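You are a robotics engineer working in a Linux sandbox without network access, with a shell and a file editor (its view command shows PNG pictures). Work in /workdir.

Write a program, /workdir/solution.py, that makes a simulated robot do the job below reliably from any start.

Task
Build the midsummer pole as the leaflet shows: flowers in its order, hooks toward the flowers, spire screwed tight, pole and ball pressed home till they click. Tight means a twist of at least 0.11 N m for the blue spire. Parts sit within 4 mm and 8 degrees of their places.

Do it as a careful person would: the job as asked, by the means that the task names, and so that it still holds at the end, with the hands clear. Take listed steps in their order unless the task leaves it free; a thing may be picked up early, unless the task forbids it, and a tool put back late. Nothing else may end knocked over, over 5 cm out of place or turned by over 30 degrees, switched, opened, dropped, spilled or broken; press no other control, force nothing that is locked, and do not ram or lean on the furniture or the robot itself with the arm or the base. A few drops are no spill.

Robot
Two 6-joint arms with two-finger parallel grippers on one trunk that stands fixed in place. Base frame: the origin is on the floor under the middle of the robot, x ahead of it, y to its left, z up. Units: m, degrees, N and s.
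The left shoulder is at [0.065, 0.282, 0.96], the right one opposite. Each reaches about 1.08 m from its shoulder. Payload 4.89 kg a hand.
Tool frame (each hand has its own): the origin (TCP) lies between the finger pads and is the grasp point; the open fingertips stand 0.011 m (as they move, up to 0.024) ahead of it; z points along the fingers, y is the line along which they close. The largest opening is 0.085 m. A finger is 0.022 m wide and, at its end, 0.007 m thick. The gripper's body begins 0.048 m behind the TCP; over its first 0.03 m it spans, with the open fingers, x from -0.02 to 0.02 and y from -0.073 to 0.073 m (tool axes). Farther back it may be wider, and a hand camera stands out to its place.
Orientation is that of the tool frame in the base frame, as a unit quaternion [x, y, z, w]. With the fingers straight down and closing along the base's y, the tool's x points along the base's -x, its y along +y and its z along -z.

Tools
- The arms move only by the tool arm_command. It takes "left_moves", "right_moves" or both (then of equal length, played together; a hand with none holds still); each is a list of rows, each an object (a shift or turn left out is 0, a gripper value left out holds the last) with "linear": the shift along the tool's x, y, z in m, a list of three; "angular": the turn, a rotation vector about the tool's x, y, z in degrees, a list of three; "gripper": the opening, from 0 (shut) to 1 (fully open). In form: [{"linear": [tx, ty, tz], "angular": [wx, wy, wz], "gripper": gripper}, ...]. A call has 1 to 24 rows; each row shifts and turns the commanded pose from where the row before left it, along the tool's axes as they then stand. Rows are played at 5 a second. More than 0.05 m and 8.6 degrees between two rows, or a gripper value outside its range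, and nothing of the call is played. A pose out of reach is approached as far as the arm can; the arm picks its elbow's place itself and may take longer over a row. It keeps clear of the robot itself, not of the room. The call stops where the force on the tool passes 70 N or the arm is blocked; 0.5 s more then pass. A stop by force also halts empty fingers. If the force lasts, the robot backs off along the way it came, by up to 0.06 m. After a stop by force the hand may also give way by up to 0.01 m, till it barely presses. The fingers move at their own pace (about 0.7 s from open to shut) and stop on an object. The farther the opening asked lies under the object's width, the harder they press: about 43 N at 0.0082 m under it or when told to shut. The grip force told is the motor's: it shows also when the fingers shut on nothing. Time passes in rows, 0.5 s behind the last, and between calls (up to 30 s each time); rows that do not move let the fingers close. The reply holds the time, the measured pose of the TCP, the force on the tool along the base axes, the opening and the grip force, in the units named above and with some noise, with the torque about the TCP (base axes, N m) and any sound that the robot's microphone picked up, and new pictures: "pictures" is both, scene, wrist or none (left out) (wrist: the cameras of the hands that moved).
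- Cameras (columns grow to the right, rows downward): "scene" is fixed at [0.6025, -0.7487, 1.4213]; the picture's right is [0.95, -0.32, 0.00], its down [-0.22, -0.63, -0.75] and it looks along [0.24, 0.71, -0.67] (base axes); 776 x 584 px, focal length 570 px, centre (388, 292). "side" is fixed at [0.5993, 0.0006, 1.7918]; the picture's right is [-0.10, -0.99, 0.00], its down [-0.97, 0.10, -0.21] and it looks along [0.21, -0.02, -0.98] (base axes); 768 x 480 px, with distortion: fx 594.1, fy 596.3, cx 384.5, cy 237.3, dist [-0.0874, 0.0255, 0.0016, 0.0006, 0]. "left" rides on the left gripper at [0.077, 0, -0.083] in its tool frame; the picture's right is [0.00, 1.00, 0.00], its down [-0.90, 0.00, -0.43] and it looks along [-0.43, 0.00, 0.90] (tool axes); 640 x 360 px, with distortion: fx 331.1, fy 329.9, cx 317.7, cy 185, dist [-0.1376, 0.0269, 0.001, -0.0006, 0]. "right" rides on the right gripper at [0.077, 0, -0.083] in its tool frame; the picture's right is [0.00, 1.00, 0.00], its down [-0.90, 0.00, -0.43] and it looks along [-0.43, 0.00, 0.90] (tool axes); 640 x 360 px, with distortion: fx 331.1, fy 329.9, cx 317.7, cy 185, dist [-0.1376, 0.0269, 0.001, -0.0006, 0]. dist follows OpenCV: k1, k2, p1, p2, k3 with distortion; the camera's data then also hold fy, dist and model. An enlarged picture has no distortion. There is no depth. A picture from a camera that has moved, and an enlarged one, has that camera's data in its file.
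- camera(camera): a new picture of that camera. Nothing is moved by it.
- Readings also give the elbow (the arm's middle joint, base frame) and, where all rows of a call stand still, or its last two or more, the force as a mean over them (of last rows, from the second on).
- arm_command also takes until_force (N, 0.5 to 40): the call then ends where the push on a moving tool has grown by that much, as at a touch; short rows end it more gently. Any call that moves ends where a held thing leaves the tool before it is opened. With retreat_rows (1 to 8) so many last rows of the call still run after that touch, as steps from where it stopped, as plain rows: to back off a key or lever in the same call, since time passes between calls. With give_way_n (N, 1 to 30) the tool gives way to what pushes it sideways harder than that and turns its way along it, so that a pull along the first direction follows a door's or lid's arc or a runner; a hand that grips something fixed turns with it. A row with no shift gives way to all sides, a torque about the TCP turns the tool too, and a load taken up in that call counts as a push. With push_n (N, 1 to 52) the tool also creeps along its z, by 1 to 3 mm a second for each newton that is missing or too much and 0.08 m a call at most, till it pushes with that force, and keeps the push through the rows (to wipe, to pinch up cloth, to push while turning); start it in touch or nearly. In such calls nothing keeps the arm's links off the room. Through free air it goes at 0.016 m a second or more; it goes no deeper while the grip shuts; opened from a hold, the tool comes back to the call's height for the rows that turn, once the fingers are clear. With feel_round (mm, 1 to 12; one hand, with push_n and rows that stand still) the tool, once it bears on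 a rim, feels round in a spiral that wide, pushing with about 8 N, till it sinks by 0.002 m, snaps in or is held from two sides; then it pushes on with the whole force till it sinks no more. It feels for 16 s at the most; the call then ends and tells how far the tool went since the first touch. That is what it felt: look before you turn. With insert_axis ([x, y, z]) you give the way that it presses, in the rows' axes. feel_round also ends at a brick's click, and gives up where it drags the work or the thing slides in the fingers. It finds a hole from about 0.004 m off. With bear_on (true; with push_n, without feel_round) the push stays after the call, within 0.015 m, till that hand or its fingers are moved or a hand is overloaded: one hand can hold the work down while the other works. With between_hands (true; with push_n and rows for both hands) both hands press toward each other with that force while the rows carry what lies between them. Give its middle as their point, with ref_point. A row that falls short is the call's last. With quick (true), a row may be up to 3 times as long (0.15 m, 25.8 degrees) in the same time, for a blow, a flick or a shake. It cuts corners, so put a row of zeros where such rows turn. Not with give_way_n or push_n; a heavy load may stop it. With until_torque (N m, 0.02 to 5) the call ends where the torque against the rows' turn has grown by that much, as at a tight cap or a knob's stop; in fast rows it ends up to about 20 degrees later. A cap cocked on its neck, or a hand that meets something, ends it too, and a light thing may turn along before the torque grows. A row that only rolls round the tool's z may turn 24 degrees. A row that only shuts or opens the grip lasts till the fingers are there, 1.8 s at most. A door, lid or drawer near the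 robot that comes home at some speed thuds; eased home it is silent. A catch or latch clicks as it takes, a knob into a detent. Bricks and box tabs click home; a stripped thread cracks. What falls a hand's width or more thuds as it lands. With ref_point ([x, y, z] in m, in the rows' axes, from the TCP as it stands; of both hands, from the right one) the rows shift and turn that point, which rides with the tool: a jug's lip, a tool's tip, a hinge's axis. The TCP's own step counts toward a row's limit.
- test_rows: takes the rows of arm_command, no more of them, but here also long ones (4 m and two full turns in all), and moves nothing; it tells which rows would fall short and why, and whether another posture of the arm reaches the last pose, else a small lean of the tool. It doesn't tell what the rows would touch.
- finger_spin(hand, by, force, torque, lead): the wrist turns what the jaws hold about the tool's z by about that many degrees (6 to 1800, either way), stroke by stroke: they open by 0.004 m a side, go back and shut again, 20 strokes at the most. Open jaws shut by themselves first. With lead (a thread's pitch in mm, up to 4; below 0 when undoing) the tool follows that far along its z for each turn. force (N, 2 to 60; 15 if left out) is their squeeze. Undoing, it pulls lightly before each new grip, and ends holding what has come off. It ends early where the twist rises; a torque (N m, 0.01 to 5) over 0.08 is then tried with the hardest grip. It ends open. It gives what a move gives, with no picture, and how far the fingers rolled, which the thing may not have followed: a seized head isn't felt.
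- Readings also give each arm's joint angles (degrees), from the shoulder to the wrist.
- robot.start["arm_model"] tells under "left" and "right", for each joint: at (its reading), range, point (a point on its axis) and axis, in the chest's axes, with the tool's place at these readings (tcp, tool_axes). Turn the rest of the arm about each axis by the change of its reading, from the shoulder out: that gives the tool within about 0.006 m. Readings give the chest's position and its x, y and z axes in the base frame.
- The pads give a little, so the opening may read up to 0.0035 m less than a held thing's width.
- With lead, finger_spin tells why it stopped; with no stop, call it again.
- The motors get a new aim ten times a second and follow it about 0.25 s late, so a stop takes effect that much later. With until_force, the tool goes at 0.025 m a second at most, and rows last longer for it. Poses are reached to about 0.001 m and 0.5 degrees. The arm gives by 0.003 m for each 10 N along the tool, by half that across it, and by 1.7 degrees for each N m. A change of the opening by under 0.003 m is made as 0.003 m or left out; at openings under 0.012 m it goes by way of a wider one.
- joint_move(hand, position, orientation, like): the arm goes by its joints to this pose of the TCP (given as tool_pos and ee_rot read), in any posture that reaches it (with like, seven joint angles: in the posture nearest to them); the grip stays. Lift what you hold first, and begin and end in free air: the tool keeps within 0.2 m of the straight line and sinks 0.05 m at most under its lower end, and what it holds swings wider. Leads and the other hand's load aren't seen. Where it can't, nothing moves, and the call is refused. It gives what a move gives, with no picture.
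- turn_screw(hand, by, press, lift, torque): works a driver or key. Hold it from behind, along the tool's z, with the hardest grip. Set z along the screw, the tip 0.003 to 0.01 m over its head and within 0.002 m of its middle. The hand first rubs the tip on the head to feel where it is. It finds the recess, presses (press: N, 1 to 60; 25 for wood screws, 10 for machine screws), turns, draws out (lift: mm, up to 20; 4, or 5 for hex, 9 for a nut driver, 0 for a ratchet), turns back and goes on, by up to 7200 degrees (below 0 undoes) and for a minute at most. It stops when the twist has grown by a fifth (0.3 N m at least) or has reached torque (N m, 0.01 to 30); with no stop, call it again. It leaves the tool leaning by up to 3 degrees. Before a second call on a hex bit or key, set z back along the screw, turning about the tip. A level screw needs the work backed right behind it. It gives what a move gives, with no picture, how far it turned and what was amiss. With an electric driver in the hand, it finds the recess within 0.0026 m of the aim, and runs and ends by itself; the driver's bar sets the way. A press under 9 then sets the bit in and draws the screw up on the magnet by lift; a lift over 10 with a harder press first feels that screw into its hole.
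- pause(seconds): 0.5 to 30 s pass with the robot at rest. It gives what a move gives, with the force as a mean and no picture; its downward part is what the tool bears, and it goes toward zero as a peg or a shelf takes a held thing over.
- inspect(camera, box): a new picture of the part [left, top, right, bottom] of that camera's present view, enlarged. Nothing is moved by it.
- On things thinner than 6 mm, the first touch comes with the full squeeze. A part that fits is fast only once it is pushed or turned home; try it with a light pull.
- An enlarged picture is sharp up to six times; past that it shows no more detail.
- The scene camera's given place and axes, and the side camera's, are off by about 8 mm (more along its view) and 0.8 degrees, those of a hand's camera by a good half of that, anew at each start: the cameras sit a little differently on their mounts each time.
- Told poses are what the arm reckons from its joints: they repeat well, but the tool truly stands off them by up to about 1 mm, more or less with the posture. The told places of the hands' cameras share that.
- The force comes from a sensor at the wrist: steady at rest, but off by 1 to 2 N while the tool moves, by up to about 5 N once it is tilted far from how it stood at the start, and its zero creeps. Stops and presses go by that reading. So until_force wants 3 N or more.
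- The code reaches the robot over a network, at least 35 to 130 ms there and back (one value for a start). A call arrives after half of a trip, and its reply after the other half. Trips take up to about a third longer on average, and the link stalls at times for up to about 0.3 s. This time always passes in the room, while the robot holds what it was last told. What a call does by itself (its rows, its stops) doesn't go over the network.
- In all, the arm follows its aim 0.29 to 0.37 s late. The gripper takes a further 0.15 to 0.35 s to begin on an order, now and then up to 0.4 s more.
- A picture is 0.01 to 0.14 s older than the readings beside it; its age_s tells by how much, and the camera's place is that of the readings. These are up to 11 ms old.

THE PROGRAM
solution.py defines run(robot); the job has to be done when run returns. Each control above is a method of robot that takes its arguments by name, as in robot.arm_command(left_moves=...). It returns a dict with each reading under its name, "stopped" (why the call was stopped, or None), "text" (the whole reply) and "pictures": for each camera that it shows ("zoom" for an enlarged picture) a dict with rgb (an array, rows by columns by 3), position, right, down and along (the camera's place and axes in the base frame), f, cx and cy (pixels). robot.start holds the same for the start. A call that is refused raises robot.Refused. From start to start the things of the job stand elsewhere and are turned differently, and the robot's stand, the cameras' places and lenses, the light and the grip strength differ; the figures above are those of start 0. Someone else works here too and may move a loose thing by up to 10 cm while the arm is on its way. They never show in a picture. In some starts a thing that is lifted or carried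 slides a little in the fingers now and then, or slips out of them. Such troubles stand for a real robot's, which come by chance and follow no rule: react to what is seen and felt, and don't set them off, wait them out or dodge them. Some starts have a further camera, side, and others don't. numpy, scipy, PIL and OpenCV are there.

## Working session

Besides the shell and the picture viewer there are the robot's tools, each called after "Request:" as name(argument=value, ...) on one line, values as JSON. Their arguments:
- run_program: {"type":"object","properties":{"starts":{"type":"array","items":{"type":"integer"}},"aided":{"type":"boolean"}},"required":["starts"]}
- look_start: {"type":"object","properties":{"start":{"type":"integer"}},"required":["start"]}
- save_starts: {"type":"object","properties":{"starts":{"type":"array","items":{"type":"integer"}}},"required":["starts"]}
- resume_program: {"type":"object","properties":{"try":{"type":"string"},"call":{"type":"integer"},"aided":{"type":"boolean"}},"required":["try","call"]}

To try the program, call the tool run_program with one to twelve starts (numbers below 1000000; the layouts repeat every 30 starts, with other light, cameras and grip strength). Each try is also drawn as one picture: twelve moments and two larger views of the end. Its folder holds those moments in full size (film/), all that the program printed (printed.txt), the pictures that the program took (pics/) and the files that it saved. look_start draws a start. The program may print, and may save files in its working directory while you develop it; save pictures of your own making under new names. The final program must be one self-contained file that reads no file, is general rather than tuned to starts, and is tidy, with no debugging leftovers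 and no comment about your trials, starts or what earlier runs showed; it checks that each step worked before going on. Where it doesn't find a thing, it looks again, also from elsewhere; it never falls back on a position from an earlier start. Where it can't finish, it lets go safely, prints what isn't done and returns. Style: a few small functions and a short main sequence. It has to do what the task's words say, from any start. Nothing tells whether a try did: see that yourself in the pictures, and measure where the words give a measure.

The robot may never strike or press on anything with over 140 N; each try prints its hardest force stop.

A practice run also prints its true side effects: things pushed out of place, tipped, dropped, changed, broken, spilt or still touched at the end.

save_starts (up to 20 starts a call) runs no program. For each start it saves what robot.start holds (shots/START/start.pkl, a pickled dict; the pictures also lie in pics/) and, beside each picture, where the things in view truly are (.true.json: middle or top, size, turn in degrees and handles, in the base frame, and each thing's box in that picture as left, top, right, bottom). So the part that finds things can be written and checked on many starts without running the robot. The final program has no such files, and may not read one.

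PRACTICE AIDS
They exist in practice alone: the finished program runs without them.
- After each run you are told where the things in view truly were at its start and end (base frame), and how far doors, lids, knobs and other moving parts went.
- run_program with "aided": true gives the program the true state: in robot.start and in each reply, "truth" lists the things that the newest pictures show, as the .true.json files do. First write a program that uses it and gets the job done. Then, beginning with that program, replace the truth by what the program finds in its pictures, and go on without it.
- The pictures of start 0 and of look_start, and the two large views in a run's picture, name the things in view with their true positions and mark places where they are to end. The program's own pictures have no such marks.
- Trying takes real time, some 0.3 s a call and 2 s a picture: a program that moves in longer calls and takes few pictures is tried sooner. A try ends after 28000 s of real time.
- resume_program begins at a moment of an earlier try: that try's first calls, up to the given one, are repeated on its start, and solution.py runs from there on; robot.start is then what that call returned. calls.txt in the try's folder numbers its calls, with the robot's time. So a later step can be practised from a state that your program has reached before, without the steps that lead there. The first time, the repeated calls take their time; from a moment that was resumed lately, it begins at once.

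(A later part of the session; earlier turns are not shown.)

Request:
run_program(starts=[7,8,12,16,10,13,15,19,14,17,3,6])

```text
start 7: the program ran to its end; ended at 951 s after 438 calls; force stops 0; side effects: none; picture: runs/026_start7/film.png
truly, at the start (base frame, m): pole foot middle [0.866, -0.047, 0.752], turned -75.0 degrees; long crossbar middle [0.738, -0.378, 0.747], turned -84.0 degrees; large wreath middle [0.717, 0.362, 0.771], turned -83.0 degrees; large wreath middle [0.726, 0.29, 0.771], turned -83.0 degrees; short crossbar middle [0.832, -0.31, 0.747], turned -102.0 degrees; small wreath middle [0.734, 0.219, 0.766], turned -83.0 degrees; small wreath middle [0.743, 0.148, 0.766], turned -83.0 degrees; pole sleeve middle [0.832, -0.426, 0.763], turned -128.0 degrees; white flower middle [0.832, 0.21, 0.775], turned -106.0 degrees; blue flower middle [0.912, 0.278, 0.775], turned -106.0 degrees; yellow flower middle [0.879, 0.378, 0.775], turned -106.0 degrees; pink flower middle [0.896, 0.222, 0.775], turned -106.0 degrees; red flower middle [0.848, 0.266, 0.775], turned -106.0 degrees; purple flower middle [0.863, 0.322, 0.775], turned -106.0 degrees; orange flower middle [0.927, 0.334, 0.775], turned -106.0 degrees; little birch middle [0.983, -0.283, 0.796], turned -91.0 degrees
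truly, at the end (base frame, m): pole foot middle [0.866, -0.046, 0.752], turned -75.0 degrees; long crossbar middle [0.871, -0.044, 0.915], turned -77.0 degrees; large wreath middle [0.882, -0.136, 0.898], turned -76.0 degrees; large wreath middle [0.841, 0.043, 0.898], turned -76.0 degrees; short crossbar middle [0.871, -0.044, 0.975], turned -78.0 degrees; small wreath middle [0.869, -0.087, 0.964], turned -79.0 degrees; small wreath middle [0.853, -0.004, 0.963], turned -78.0 degrees; pole sleeve middle [0.885, -0.041, 0.945], turned -100.0 degrees; white flower middle [0.792, 0.049, 0.775], turned -135.0 degrees; blue flower middle [0.803, 0.013, 0.775], turned 162.0 degrees; yellow flower middle [0.813, -0.021, 0.775], turned 163.0 degrees; pink flower middle [0.822, -0.058, 0.775], turned -135.0 degrees; red flower middle [0.832, -0.093, 0.775], turned -136.0 degrees; purple flower middle [0.841, -0.129, 0.775], turned 164.0 degrees; orange flower middle [0.851, -0.165, 0.775], turned 164.0 degrees; little birch middle [0.877, 0.066, 0.796], turned -76.0 degrees

start 8: the program ran to its end; ended at 939 s after 448 calls; force stops 0; side effects: none; picture: runs/026_start8/film.png
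truly, at the start (base frame, m): pole foot middle [0.885, -0.045, 0.752], turned -97.0 degrees; long crossbar middle [0.721, -0.341, 0.747], turned -79.0 degrees; large wreath middle [0.701, 0.388, 0.771], turned -93.0 degrees; large wreath middle [0.697, 0.316, 0.771], turned -93.0 degrees; short crossbar middle [0.828, -0.27, 0.747], turned -79.0 degrees; small wreath middle [0.694, 0.244, 0.766], turned -93.0 degrees; small wreath middle [0.69, 0.172, 0.766], turned -93.0 degrees; pole sleeve middle [0.832, -0.436, 0.763], turned -85.0 degrees; white flower middle [0.828, 0.156, 0.775], turned -100.0 degrees; blue flower middle [0.9, 0.232, 0.775], turned -100.0 degrees; yellow flower middle [0.858, 0.327, 0.775], turned -100.0 degrees; pink flower middle [0.89, 0.174, 0.775], turned -100.0 degrees; red flower middle [0.838, 0.213, 0.775], turned -100.0 degrees; purple flower middle [0.848, 0.27, 0.775], turned -100.0 degrees; orange flower middle [0.91, 0.289, 0.775], turned -100.0 degrees; little birch middle [0.925, -0.26, 0.796], turned -90.0 degrees
truly, at the end (base frame, m): pole foot middle [0.89, -0.045, 0.752], turned -98.0 degrees; long crossbar middle [0.894, -0.046, 0.915], turned -97.0 degrees; large wreath middle [0.873, -0.137, 0.898], turned -99.0 degrees; large wreath middle [0.896, 0.046, 0.898], turned -97.0 degrees; short crossbar middle [0.894, -0.045, 0.975], turned -97.0 degrees; small wreath middle [0.879, -0.086, 0.963], turned -98.0 degrees; small wreath middle [0.89, -0.002, 0.963], turned -98.0 degrees; pole sleeve middle [0.909, -0.047, 0.945], turned -60.0 degrees; white flower middle [0.86, 0.072, 0.775], turned -98.0 degrees; blue flower middle [0.853, 0.034, 0.775], turned -38.0 degrees; yellow flower middle [0.85, -0.001,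 0.775], turned -158.0 degrees; pink flower middle [0.845, -0.038, 0.775], turned -157.0 degrees; red flower middle [0.839, -0.075, 0.775], turned -158.0 degrees; purple flower middle [0.834, -0.112, 0.775], turned -159.0 degrees; orange flower middle [0.829, -0.148, 0.775], turned -158.0 degrees; little birch middle [0.943, 0.055, 0.796], turned -67.0 degrees
Trouble: the right birch is not in its place.

start 12: the program ran to its end; ended at 962 s after 462 calls; force stops 0; side effects: none; picture: runs/026_start12/film.png
truly, at the start (base frame, m): pole foot middle [0.893, -0.049, 0.752], turned -85.0 degrees; long crossbar middle [0.743, -0.364, 0.747], turned -89.0 degrees; large wreath middle [0.748, 0.382, 0.771], turned -107.0 degrees; large wreath middle [0.727, 0.313, 0.771], turned -107.0 degrees; short crossbar middle [0.894, -0.284, 0.747], turned -93.0 degrees; small wreath middle [0.705, 0.244, 0.766], turned -107.0 degrees; small wreath middle [0.684, 0.176, 0.766], turned -107.0 degrees; pole sleeve middle [0.884, -0.406, 0.763], turned -121.0 degrees; white flower middle [0.859, 0.199, 0.775], turned -81.0 degrees; blue flower middle [0.902, 0.294, 0.775], turned -81.0 degrees; yellow flower middle [0.832, 0.371, 0.775], turned -81.0 degrees; pink flower middle [0.911, 0.236, 0.775], turned -81.0 degrees; red flower middle [0.85, 0.256, 0.775], turned -81.0 degrees; purple flower middle [0.841, 0.313, 0.775], turned -81.0 degrees; orange flower middle [0.893, 0.351, 0.775], turned -81.0 degrees; little birch middle [1.048, -0.175, 0.796], turned -87.0 degrees
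truly, at the end (base frame, m): pole foot middle [0.894, -0.048, 0.752], turned -87.0 degrees; long crossbar middle [0.9, -0.049, 0.915], turned -86.0 degrees; large wreath middle [0.884, 0.043, 0.898], turned -86.0 degrees; large wreath middle [0.897, -0.141, 0.898], turned -86.0 degrees; short crossbar middle [0.9, -0.048, 0.975], turned -87.0 degrees; small wreath middle [0.892, -0.09, 0.963], turned -86.0 degrees; small wreath middle [0.887, -0.006, 0.963], turned -86.0 degrees; pole sleeve middle [0.914, -0.047, 0.945], turned -93.0 degrees; white flower middle [0.842, 0.06, 0.775], turned -87.0 degrees; blue flower middle [0.844, 0.023, 0.775], turned -147.0 degrees; yellow flower middle [0.846, -0.014, 0.775], turned -147.0 degrees; pink flower middle [0.849, -0.05, 0.775], turned -145.0 degrees; red flower middle [0.851, -0.087, 0.775], turned -147.0 degrees; purple flower middle [0.853, -0.124, 0.775], turned -147.0 degrees; orange flower middle [0.855, -0.161, 0.775], turned -146.0 degrees; little birch middle [0.94, -0.151, 0.796], turned -83.0 degrees
Trouble: the fingers missed the short bar.

start 16: the program ran to its end; ended at 882 s after 432 calls; force stops 0; side effects: none; picture: runs/026_start16/film.png
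truly, at the start (base frame, m): pole foot middle [0.86, -0.053, 0.752], turned -88.0 degrees; long crossbar middle [0.714, -0.346, 0.747], turned -112.0 degrees; large wreath middle [0.761, 0.412, 0.771], turned -89.0 degrees; large wreath middle [0.762, 0.34, 0.771], turned -89.0 degrees; short crossbar middle [0.861, -0.3, 0.747], turned -88.0 degrees; small wreath middle [0.764, 0.268, 0.766], turned -89.0 degrees; small wreath middle [0.766, 0.196, 0.766], turned -89.0 degrees; pole sleeve middle [0.838, -0.431, 0.763], turned -71.0 degrees; white flower middle [0.898, 0.159, 0.775], turned -79.0 degrees; blue flower middle [0.938, 0.256, 0.775], turned -79.0 degrees; yellow flower middle [0.864, 0.33, 0.775], turned -79.0 degrees; pink flower middle [0.949, 0.199, 0.775], turned -79.0 degrees; red flower middle [0.887, 0.216, 0.775], turned -79.0 degrees; purple flower middle [0.875, 0.273, 0.775], turned -79.0 degrees; orange flower middle [0.927, 0.313, 0.775], turned -79.0 degrees; little birch middle [0.954, -0.274, 0.796], turned -91.0 degrees
truly, at the end (base frame, m): pole foot middle [0.862, -0.052, 0.752], turned -89.0 degrees; long crossbar middle [0.867, -0.053, 0.915], turned -89.0 degrees; large wreath middle [0.855, 0.039, 0.899], turned -89.0 degrees; large wreath middle [0.858, -0.146, 0.898], turned -87.0 degrees; short crossbar middle [0.867, -0.052, 0.975], turned -90.0 degrees; small wreath middle [0.857, -0.094, 0.963], turned -89.0 degrees; small wreath middle [0.857, -0.01, 0.963], turned -89.0 degrees; pole sleeve middle [0.881, -0.053, 0.945], turned -42.0 degrees; white flower middle [0.814, 0.057, 0.775], turned -89.0 degrees; blue flower middle [0.815, 0.021, 0.775], turned -151.0 degrees; yellow flower middle [0.816, -0.017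, 0.775], turned -150.0 degrees; pink flower middle [0.816, -0.053, 0.775], turned -150.0 degrees; red flower middle [0.817, -0.09, 0.775], turned -149.0 degrees; purple flower middle [0.817, -0.127, 0.775], turned -150.0 degrees; orange flower middle [0.817, -0.164, 0.775], turned -152.0 degrees; little birch middle [0.901, 0.054, 0.796], turned -76.0 degrees

start 10: the program ran to its end; ended at 899 s after 452 calls; force stops 0; side effects: none; picture: runs/026_start10/film.png
truly, at the start (base frame, m): pole foot middle [0.883, -0.071, 0.752], turned -91.0 degrees; long crossbar middle [0.723, -0.321, 0.747], turned -93.0 degrees; large wreath middle [0.74, 0.409, 0.771], turned -86.0 degrees; large wreath middle [0.745, 0.337, 0.771], turned -86.0 degrees; short crossbar middle [0.815, -0.278, 0.747], turned -91.0 degrees; small wreath middle [0.75, 0.266, 0.766], turned -86.0 degrees; small wreath middle [0.755, 0.194, 0.766], turned -86.0 degrees; pole sleeve middle [0.828, -0.401, 0.763], turned -63.0 degrees; white flower middle [0.904, 0.141, 0.775], turned -77.0 degrees; blue flower middle [0.94, 0.239, 0.775], turned -77.0 degrees; yellow flower middle [0.864, 0.311, 0.775], turned -77.0 degrees; pink flower middle [0.954, 0.183, 0.775], turned -77.0 degrees; red flower middle [0.891, 0.198, 0.775], turned -77.0 degrees; purple flower middle [0.877, 0.254, 0.775], turned -77.0 degrees; orange flower middle [0.927, 0.296, 0.775], turned -77.0 degrees; little birch middle [0.93, -0.28, 0.796], turned -70.0 degrees
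truly, at the end (base frame, m): pole foot middle [0.886, -0.068, 0.752], turned -97.0 degrees; long crossbar middle [0.891, -0.069, 0.915], turned -98.0 degrees; large wreath middle [0.893, 0.023, 0.899], turned -98.0 degrees; large wreath middle [0.87, -0.16, 0.898], turned -99.0 degrees; short crossbar middle [0.891, -0.067, 0.975], turned -105.0 degrees; small wreath middle [0.893, -0.024, 0.964], turned -105.0 degrees; small wreath middle [0.871, -0.105, 0.963], turned -107.0 degrees; pole sleeve middle [0.906, -0.072, 0.945], turned -44.0 degrees; white flower middle [0.855, 0.047, 0.775], turned -98.0 degrees; blue flower middle [0.85, 0.011, 0.775], turned -157.0 degrees; yellow flower middle [0.845, -0.026, 0.775], turned -159.0 degrees; pink flower middle [0.841, -0.062, 0.775], turned -156.0 degrees; red flower middle [0.836, -0.099, 0.775], turned -158.0 degrees; purple flower middle [0.831, -0.135, 0.775], turned -157.0 degrees; orange flower middle [0.826, -0.172, 0.775], turned -158.0 degrees; little birch middle [0.939, 0.03, 0.796], turned -63.0 degrees
Trouble: the large left wreath does not hold still.
Trouble: the large left wreath does not hold still.

start 13: the program ran to its end; ended at 956 s after 461 calls; force stops 0; side effects: none; picture: runs/026_start13/film.png
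truly, at the start (base frame, m): pole foot middle [0.865, -0.068, 0.752], turned -89.0 degrees; long crossbar middle [0.704, -0.329, 0.747], turned -66.0 degrees; large wreath middle [0.681, 0.325, 0.771], turned -78.0 degrees; large wreath middle [0.695, 0.254, 0.771], turned -78.0 degrees; short crossbar middle [0.826, -0.278, 0.747], turned -96.0 degrees; small wreath middle [0.71, 0.183, 0.766], turned -78.0 degrees; small wreath middle [0.724, 0.113, 0.766], turned -78.0 degrees; pole sleeve middle [0.868, -0.441, 0.763], turned -81.0 degrees; white flower middle [0.852, 0.215, 0.775], turned -119.0 degrees; blue flower middle [0.945, 0.262, 0.775], turned -119.0 degrees; yellow flower middle [0.937, 0.366, 0.775], turned -119.0 degrees; pink flower middle [0.917, 0.212, 0.775], turned -119.0 degrees; red flower middle [0.88, 0.265, 0.775], turned -119.0 degrees; purple flower middle [0.909, 0.316, 0.775], turned -119.0 degrees; orange flower middle [0.973, 0.313, 0.775], turned -119.0 degrees; little birch middle [0.949, -0.287, 0.796], turned -84.0 degrees
truly, at the end (base frame, m): pole foot middle [0.867, -0.069, 0.752], turned -90.0 degrees; long crossbar middle [0.872, -0.068, 0.915], turned -90.0 degrees; large wreath middle [0.863, -0.159, 0.898], turned -89.0 degrees; large wreath middle [0.861, 0.023, 0.898], turned -90.0 degrees; short crossbar middle [0.872, -0.069, 0.975], turned -89.0 degrees; small wreath middle [0.863, -0.111, 0.963], turned -89.0 degrees; small wreath middle [0.861, -0.027, 0.963], turned -87.0 degrees; pole sleeve middle [0.887, -0.068, 0.945], turned -51.0 degrees; white flower middle [0.82, 0.042, 0.775], turned -150.0 degrees; blue flower middle [0.82, 0.006, 0.775], turned 149.0 degrees; yellow flower middle [0.821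, -0.032, 0.775], turned 150.0 degrees; pink flower middle [0.821, -0.069, 0.775], turned 151.0 degrees; red flower middle [0.821, -0.105, 0.775], turned 149.0 degrees; purple flower middle [0.822, -0.142, 0.775], turned 151.0 degrees; orange flower middle [0.822, -0.179, 0.775], turned 149.0 degrees; little birch middle [0.909, 0.035, 0.796], turned -36.0 degrees
Trouble: the left birch is not in its place.

start 15: the program ran to its end; ended at 951 s after 473 calls; force stops 0; side effects: none; picture: runs/026_start15/film.png
truly, at the start (base frame, m): pole foot middle [0.852, -0.045, 0.752], turned -90.0 degrees; long crossbar middle [0.656, -0.297, 0.747], turned -91.0 degrees; large wreath middle [0.737, 0.361, 0.771], turned -94.0 degrees; large wreath middle [0.732, 0.29, 0.771], turned -94.0 degrees; short crossbar middle [0.875, -0.258, 0.747], turned -106.0 degrees; small wreath middle [0.726, 0.218, 0.766], turned -94.0 degrees; small wreath middle [0.721, 0.146, 0.766], turned -94.0 degrees; pole sleeve middle [0.789, -0.376, 0.763], turned -65.0 degrees; white flower middle [0.872, 0.185, 0.775], turned -107.0 degrees; blue flower middle [0.954, 0.251, 0.775], turned -107.0 degrees; yellow flower middle [0.924, 0.351, 0.775], turned -107.0 degrees; pink flower middle [0.936, 0.195, 0.775], turned -107.0 degrees; red flower middle [0.89, 0.24, 0.775], turned -107.0 degrees; purple flower middle [0.907, 0.296, 0.775], turned -107.0 degrees; orange flower middle [0.971, 0.306, 0.775], turned -107.0 degrees; little birch middle [0.993, -0.198, 0.796], turned -67.0 degrees
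truly, at the end (base frame, m): pole foot middle [0.855, -0.044, 0.752], turned -90.0 degrees; long crossbar middle [0.86, -0.044, 0.915], turned -89.0 degrees; large wreath middle [0.85, 0.047, 0.899], turned -88.0 degrees; large wreath middle [0.853, -0.137, 0.899], turned -89.0 degrees; short crossbar middle [0.86, -0.044, 0.975], turned -90.0 degrees; small wreath middle [0.85, -0.002, 0.964], turned -90.0 degrees; small wreath middle [0.852, -0.086, 0.963], turned -89.0 degrees; pole sleeve middle [0.874, -0.043, 0.945], turned -51.0 degrees; white flower middle [0.809, 0.067, 0.775], turned -89.0 degrees; blue flower middle [0.809, 0.03, 0.775], turned 150.0 degrees; yellow flower middle [0.809, -0.007, 0.775], turned 150.0 degrees; pink flower middle [0.809, -0.043, 0.775], turned -149.0 degrees; red flower middle [0.809, -0.082, 0.775], turned -148.0 degrees; purple flower middle [0.81, -0.117, 0.775], turned 150.0 degrees; orange flower middle [0.81, -0.155, 0.775], turned 149.0 degrees; little birch middle [0.895, 0.062, 0.796], turned -52.0 degrees
Trouble: the red flower is not in its place.
Trouble: the large right wreath is not in its place.

start 19: the program ran to its end; ended at 859 s after 421 calls; force stops 0; side effects: none; picture: runs/026_start19/film.png
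truly, at the start (base frame, m): pole foot middle [0.889, -0.049, 0.752], turned -101.0 degrees; long crossbar middle [0.741, -0.31, 0.747], turned -91.0 degrees; large wreath middle [0.738, 0.4, 0.771], turned -95.0 degrees; large wreath middle [0.732, 0.328, 0.771], turned -95.0 degrees; short crossbar middle [0.863, -0.28, 0.747], turned -82.0 degrees; small wreath middle [0.726, 0.256, 0.766], turned -95.0 degrees; small wreath middle [0.719, 0.185, 0.766], turned -95.0 degrees; pole sleeve middle [0.811, -0.396, 0.763], turned -78.0 degrees; white flower middle [0.835, 0.141, 0.775], turned -90.0 degrees; blue flower middle [0.892, 0.228, 0.775], turned -90.0 degrees; yellow flower middle [0.834, 0.315, 0.775], turned -90.0 degrees; pink flower middle [0.893, 0.17, 0.775], turned -90.0 degrees; red flower middle [0.834, 0.199, 0.775], turned -90.0 degrees; purple flower middle [0.834, 0.257, 0.775], turned -90.0 degrees; orange flower middle [0.892, 0.286, 0.775], turned -90.0 degrees; little birch middle [0.969, -0.279, 0.796], turned -85.0 degrees
truly, at the end (base frame, m): pole foot middle [0.889, -0.049, 0.752], turned -103.0 degrees; long crossbar middle [0.894, -0.051, 0.915], turned -102.0 degrees; large wreath middle [0.902, 0.041, 0.899], turned -102.0 degrees; large wreath middle [0.864, -0.139, 0.898], turned -101.0 degrees; short crossbar middle [0.894, -0.051, 0.975], turned -103.0 degrees; small wreath middle [0.875, -0.09, 0.963], turned -102.0 degrees; small wreath middle [0.893, -0.008, 0.963], turned -103.0 degrees; pole sleeve middle [0.908, -0.054, 0.945], turned -50.0 degrees; white flower middle [0.87, 0.069, 0.775], turned -102.0 degrees; blue flower middle [0.861, 0.033, 0.775], turned -44.0 degrees; yellow flower middle [0.853, -0.003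, 0.775], turned -164.0 degrees; pink flower middle [0.845, -0.038, 0.775], turned -163.0 degrees; red flower middle [0.836, -0.074, 0.775], turned -165.0 degrees; purple flower middle [0.828, -0.11, 0.775], turned -164.0 degrees; orange flower middle [0.819, -0.146, 0.775], turned -165.0 degrees; little birch middle [0.952, 0.043, 0.796], turned -68.0 degrees

start 14: the program ran to its end; ended at 876 s after 421 calls; force stops 0; side effects: none; picture: runs/026_start14/film.png
truly, at the start (base frame, m): pole foot middle [0.882, -0.032, 0.752], turned -86.0 degrees; long crossbar middle [0.671, -0.323, 0.747], turned -98.0 degrees; large wreath middle [0.729, 0.38, 0.771], turned -73.0 degrees; large wreath middle [0.75, 0.311, 0.771], turned -73.0 degrees; short crossbar middle [0.797, -0.312, 0.747], turned -91.0 degrees; small wreath middle [0.771, 0.242, 0.766], turned -73.0 degrees; small wreath middle [0.793, 0.173, 0.766], turned -73.0 degrees; pole sleeve middle [0.777, -0.437, 0.763], turned -73.0 degrees; white flower middle [0.899, 0.169, 0.775], turned -87.0 degrees; blue flower middle [0.952, 0.26, 0.775], turned -87.0 degrees; yellow flower middle [0.889, 0.343, 0.775], turned -87.0 degrees; pink flower middle [0.956, 0.202, 0.775], turned -87.0 degrees; red flower middle [0.896, 0.227, 0.775], turned -87.0 degrees; purple flower middle [0.892, 0.285, 0.775], turned -87.0 degrees; orange flower middle [0.949, 0.317, 0.775], turned -87.0 degrees; little birch middle [0.927, -0.237, 0.796], turned -77.0 degrees
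truly, at the end (base frame, m): pole foot middle [0.882, -0.032, 0.752], turned -86.0 degrees; long crossbar middle [0.888, -0.033, 0.915], turned -86.0 degrees; large wreath middle [0.872, 0.058, 0.898], turned -87.0 degrees; large wreath middle [0.884, -0.126, 0.899], turned -87.0 degrees; short crossbar middle [0.887, -0.033, 0.975], turned -84.0 degrees; small wreath middle [0.882, -0.076, 0.963], turned -84.0 degrees; small wreath middle [0.874, 0.008, 0.964], turned -84.0 degrees; pole sleeve middle [0.902, -0.032, 0.945], turned -49.0 degrees; white flower middle [0.829, 0.075, 0.775], turned -86.0 degrees; blue flower middle [0.832, 0.039, 0.775], turned -147.0 degrees; yellow flower middle [0.834, 0.001, 0.775], turned -147.0 degrees; pink flower middle [0.836, -0.035, 0.775], turned -146.0 degrees; red flower middle [0.839, -0.072, 0.775], turned -146.0 degrees; purple flower middle [0.842, -0.11, 0.775], turned -145.0 degrees; orange flower middle [0.843, -0.146, 0.775], turned -147.0 degrees; little birch middle [0.929, -0.134, 0.796], turned -73.0 degrees

start 17: the program ran to its end; ended at 977 s after 485 calls; force stops 0; side effects: none; picture: runs/026_start17/film.png
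truly, at the start (base frame, m): pole foot middle [0.887, -0.06, 0.752], turned -87.0 degrees; long crossbar middle [0.722, -0.327, 0.747], turned -72.0 degrees; large wreath middle [0.774, 0.373, 0.771], turned -87.0 degrees; large wreath middle [0.778, 0.301, 0.771], turned -87.0 degrees; short crossbar middle [0.835, -0.317, 0.747], turned -93.0 degrees; small wreath middle [0.781, 0.229, 0.766], turned -87.0 degrees; small wreath middle [0.784, 0.157, 0.766], turned -87.0 degrees; pole sleeve middle [0.827, -0.41, 0.763], turned -76.0 degrees; white flower middle [0.877, 0.14, 0.775], turned -95.0 degrees; blue flower middle [0.942, 0.221, 0.775], turned -95.0 degrees; yellow flower middle [0.892, 0.313, 0.775], turned -95.0 degrees; pink flower middle [0.937, 0.164, 0.775], turned -95.0 degrees; red flower middle [0.882, 0.197, 0.775], turned -95.0 degrees; purple flower middle [0.887, 0.255, 0.775], turned -95.0 degrees; orange flower middle [0.947, 0.279, 0.775], turned -95.0 degrees; little birch middle [0.969, -0.277, 0.796], turned -100.0 degrees
truly, at the end (base frame, m): pole foot middle [0.887, -0.058, 0.752], turned -86.0 degrees; long crossbar middle [0.892, -0.059, 0.915], turned -85.0 degrees; large wreath middle [0.874, 0.031, 0.898], turned -84.0 degrees; large wreath middle [0.89, -0.151, 0.899], turned -85.0 degrees; short crossbar middle [0.892, -0.059, 0.975], turned -85.0 degrees; small wreath middle [0.879, -0.018, 0.963], turned -84.0 degrees; small wreath middle [0.886, -0.101, 0.964], turned -85.0 degrees; pole sleeve middle [0.906, -0.058, 0.945], turned -45.0 degrees; white flower middle [0.834, 0.049, 0.775], turned -84.0 degrees; blue flower middle [0.836, 0.012, 0.775], turned -147.0 degrees; yellow flower middle [0.839, -0.025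, 0.775], turned -145.0 degrees; pink flower middle [0.841, -0.062, 0.775], turned -146.0 degrees; red flower middle [0.843, -0.098, 0.775], turned -147.0 degrees; purple flower middle [0.847, -0.135, 0.775], turned -148.0 degrees; orange flower middle [0.849, -0.172, 0.775], turned -147.0 degrees; little birch middle [0.92, 0.048, 0.796], turned -36.0 degrees
Trouble: the left birch is not in its place.
Trouble: the fingers missed the sleeve.

start 3: the program ran to its end; ended at 944 s after 446 calls; force stops 0; side effects: none; picture: runs/026_start3/film.png
truly, at the start (base frame, m): pole foot middle [0.848, -0.052, 0.752], turned -85.0 degrees; long crossbar middle [0.728, -0.366, 0.747], turned -92.0 degrees; large wreath middle [0.767, 0.378, 0.771], turned -96.0 degrees; large wreath middle [0.759, 0.306, 0.771], turned -96.0 degrees; short crossbar middle [0.826, -0.315, 0.747], turned -80.0 degrees; small wreath middle [0.75, 0.235, 0.766], turned -96.0 degrees; small wreath middle [0.742, 0.163, 0.766], turned -96.0 degrees; pole sleeve middle [0.905, -0.303, 0.763], turned -55.0 degrees; white flower middle [0.881, 0.159, 0.775], turned -80.0 degrees; blue flower middle [0.923, 0.255, 0.775], turned -80.0 degrees; yellow flower middle [0.851, 0.33, 0.775], turned -80.0 degrees; pink flower middle [0.933, 0.198, 0.775], turned -80.0 degrees; red flower middle [0.871, 0.216, 0.775], turned -80.0 degrees; purple flower middle [0.861, 0.273, 0.775], turned -80.0 degrees; orange flower middle [0.913, 0.312, 0.775], turned -80.0 degrees; little birch middle [1.02, -0.155, 0.796], turned -80.0 degrees
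truly, at the end (base frame, m): pole foot middle [0.855, -0.052, 0.752], turned -86.0 degrees; long crossbar middle [0.859, -0.052, 0.915], turned -86.0 degrees; large wreath middle [0.856, -0.144, 0.898], turned -87.0 degrees; large wreath middle [0.844, 0.038, 0.898], turned -86.0 degrees; short crossbar middle [0.859, -0.051, 0.975], turned -87.0 degrees; small wreath middle [0.848, -0.009, 0.963], turned -88.0 degrees; small wreath middle [0.851, -0.093, 0.964], turned -88.0 degrees; pole sleeve middle [0.874, -0.051, 0.945], turned -37.0 degrees; white flower middle [0.802, 0.056, 0.775], turned -86.0 degrees; blue flower middle [0.804, 0.019, 0.775], turned -146.0 degrees; yellow flower middle [0.807, -0.018, 0.775], turned -146.0 degrees; pink flower middle [0.809, -0.054, 0.775], turned -146.0 degrees; red flower middle [0.812, -0.092, 0.775], turned -147.0 degrees; purple flower middle [0.814, -0.129, 0.775], turned -146.0 degrees; orange flower middle [0.816, -0.166, 0.775], turned -147.0 degrees; little birch middle [0.902, -0.154, 0.796], turned -91.0 degrees

start 6: the program ran to its end; ended at 967 s after 449 calls; force stops 0; side effects: none; picture: runs/026_start6/film.png
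truly, at the start (base frame, m): pole foot middle [0.845, -0.072, 0.752], turned -89.0 degrees; long crossbar middle [0.698, -0.339, 0.747], turned -81.0 degrees; large wreath middle [0.667, 0.341, 0.771], turned -77.0 degrees; large wreath middle [0.683, 0.271, 0.771], turned -77.0 degrees; short crossbar middle [0.858, -0.311, 0.747], turned -85.0 degrees; small wreath middle [0.699, 0.201, 0.766], turned -77.0 degrees; small wreath middle [0.714, 0.13, 0.766], turned -77.0 degrees; pole sleeve middle [0.797, -0.435, 0.763], turned -111.0 degrees; white flower middle [0.852, 0.157, 0.775], turned -88.0 degrees; blue flower middle [0.906, 0.247, 0.775], turned -88.0 degrees; yellow flower middle [0.845, 0.331, 0.775], turned -88.0 degrees; pink flower middle [0.909, 0.189, 0.775], turned -88.0 degrees; red flower middle [0.849, 0.215, 0.775], turned -88.0 degrees; purple flower middle [0.847, 0.273, 0.775], turned -88.0 degrees; orange flower middle [0.904, 0.305, 0.775], turned -88.0 degrees; little birch middle [0.952, -0.302, 0.796], turned -87.0 degrees
truly, at the end (base frame, m): pole foot middle [0.846, -0.072, 0.752], turned -89.0 degrees; long crossbar middle [0.851, -0.071, 0.915], turned -92.0 degrees; large wreath middle [0.839, -0.163, 0.898], turned -92.0 degrees; large wreath middle [0.844, 0.02, 0.898], turned -92.0 degrees; short crossbar middle [0.85, -0.071, 0.975], turned -92.0 degrees; small wreath middle [0.838, -0.112, 0.963], turned -91.0 degrees; small wreath middle [0.842, -0.028, 0.963], turned -92.0 degrees; pole sleeve middle [0.865, -0.072, 0.945], turned -85.0 degrees; white flower middle [0.797, 0.038, 0.775], turned -90.0 degrees; blue flower middle [0.799, 0.001, 0.775], turned -151.0 degrees; yellow flower middle [0.8, -0.035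, 0.775], turned -151.0 degrees; pink flower middle [0.8, -0.073, 0.775], turned -149.0 degrees; red flower middle [0.801, -0.109, 0.775], turned -150.0 degrees; purple flower middle [0.801, -0.147, 0.775], turned -149.0 degrees; orange flower middle [0.802, -0.184, 0.775], turned -150.0 degrees; little birch middle [0.883, 0.034, 0.796], turned -71.0 degrees
Trouble: the fingers missed the short bar.
```

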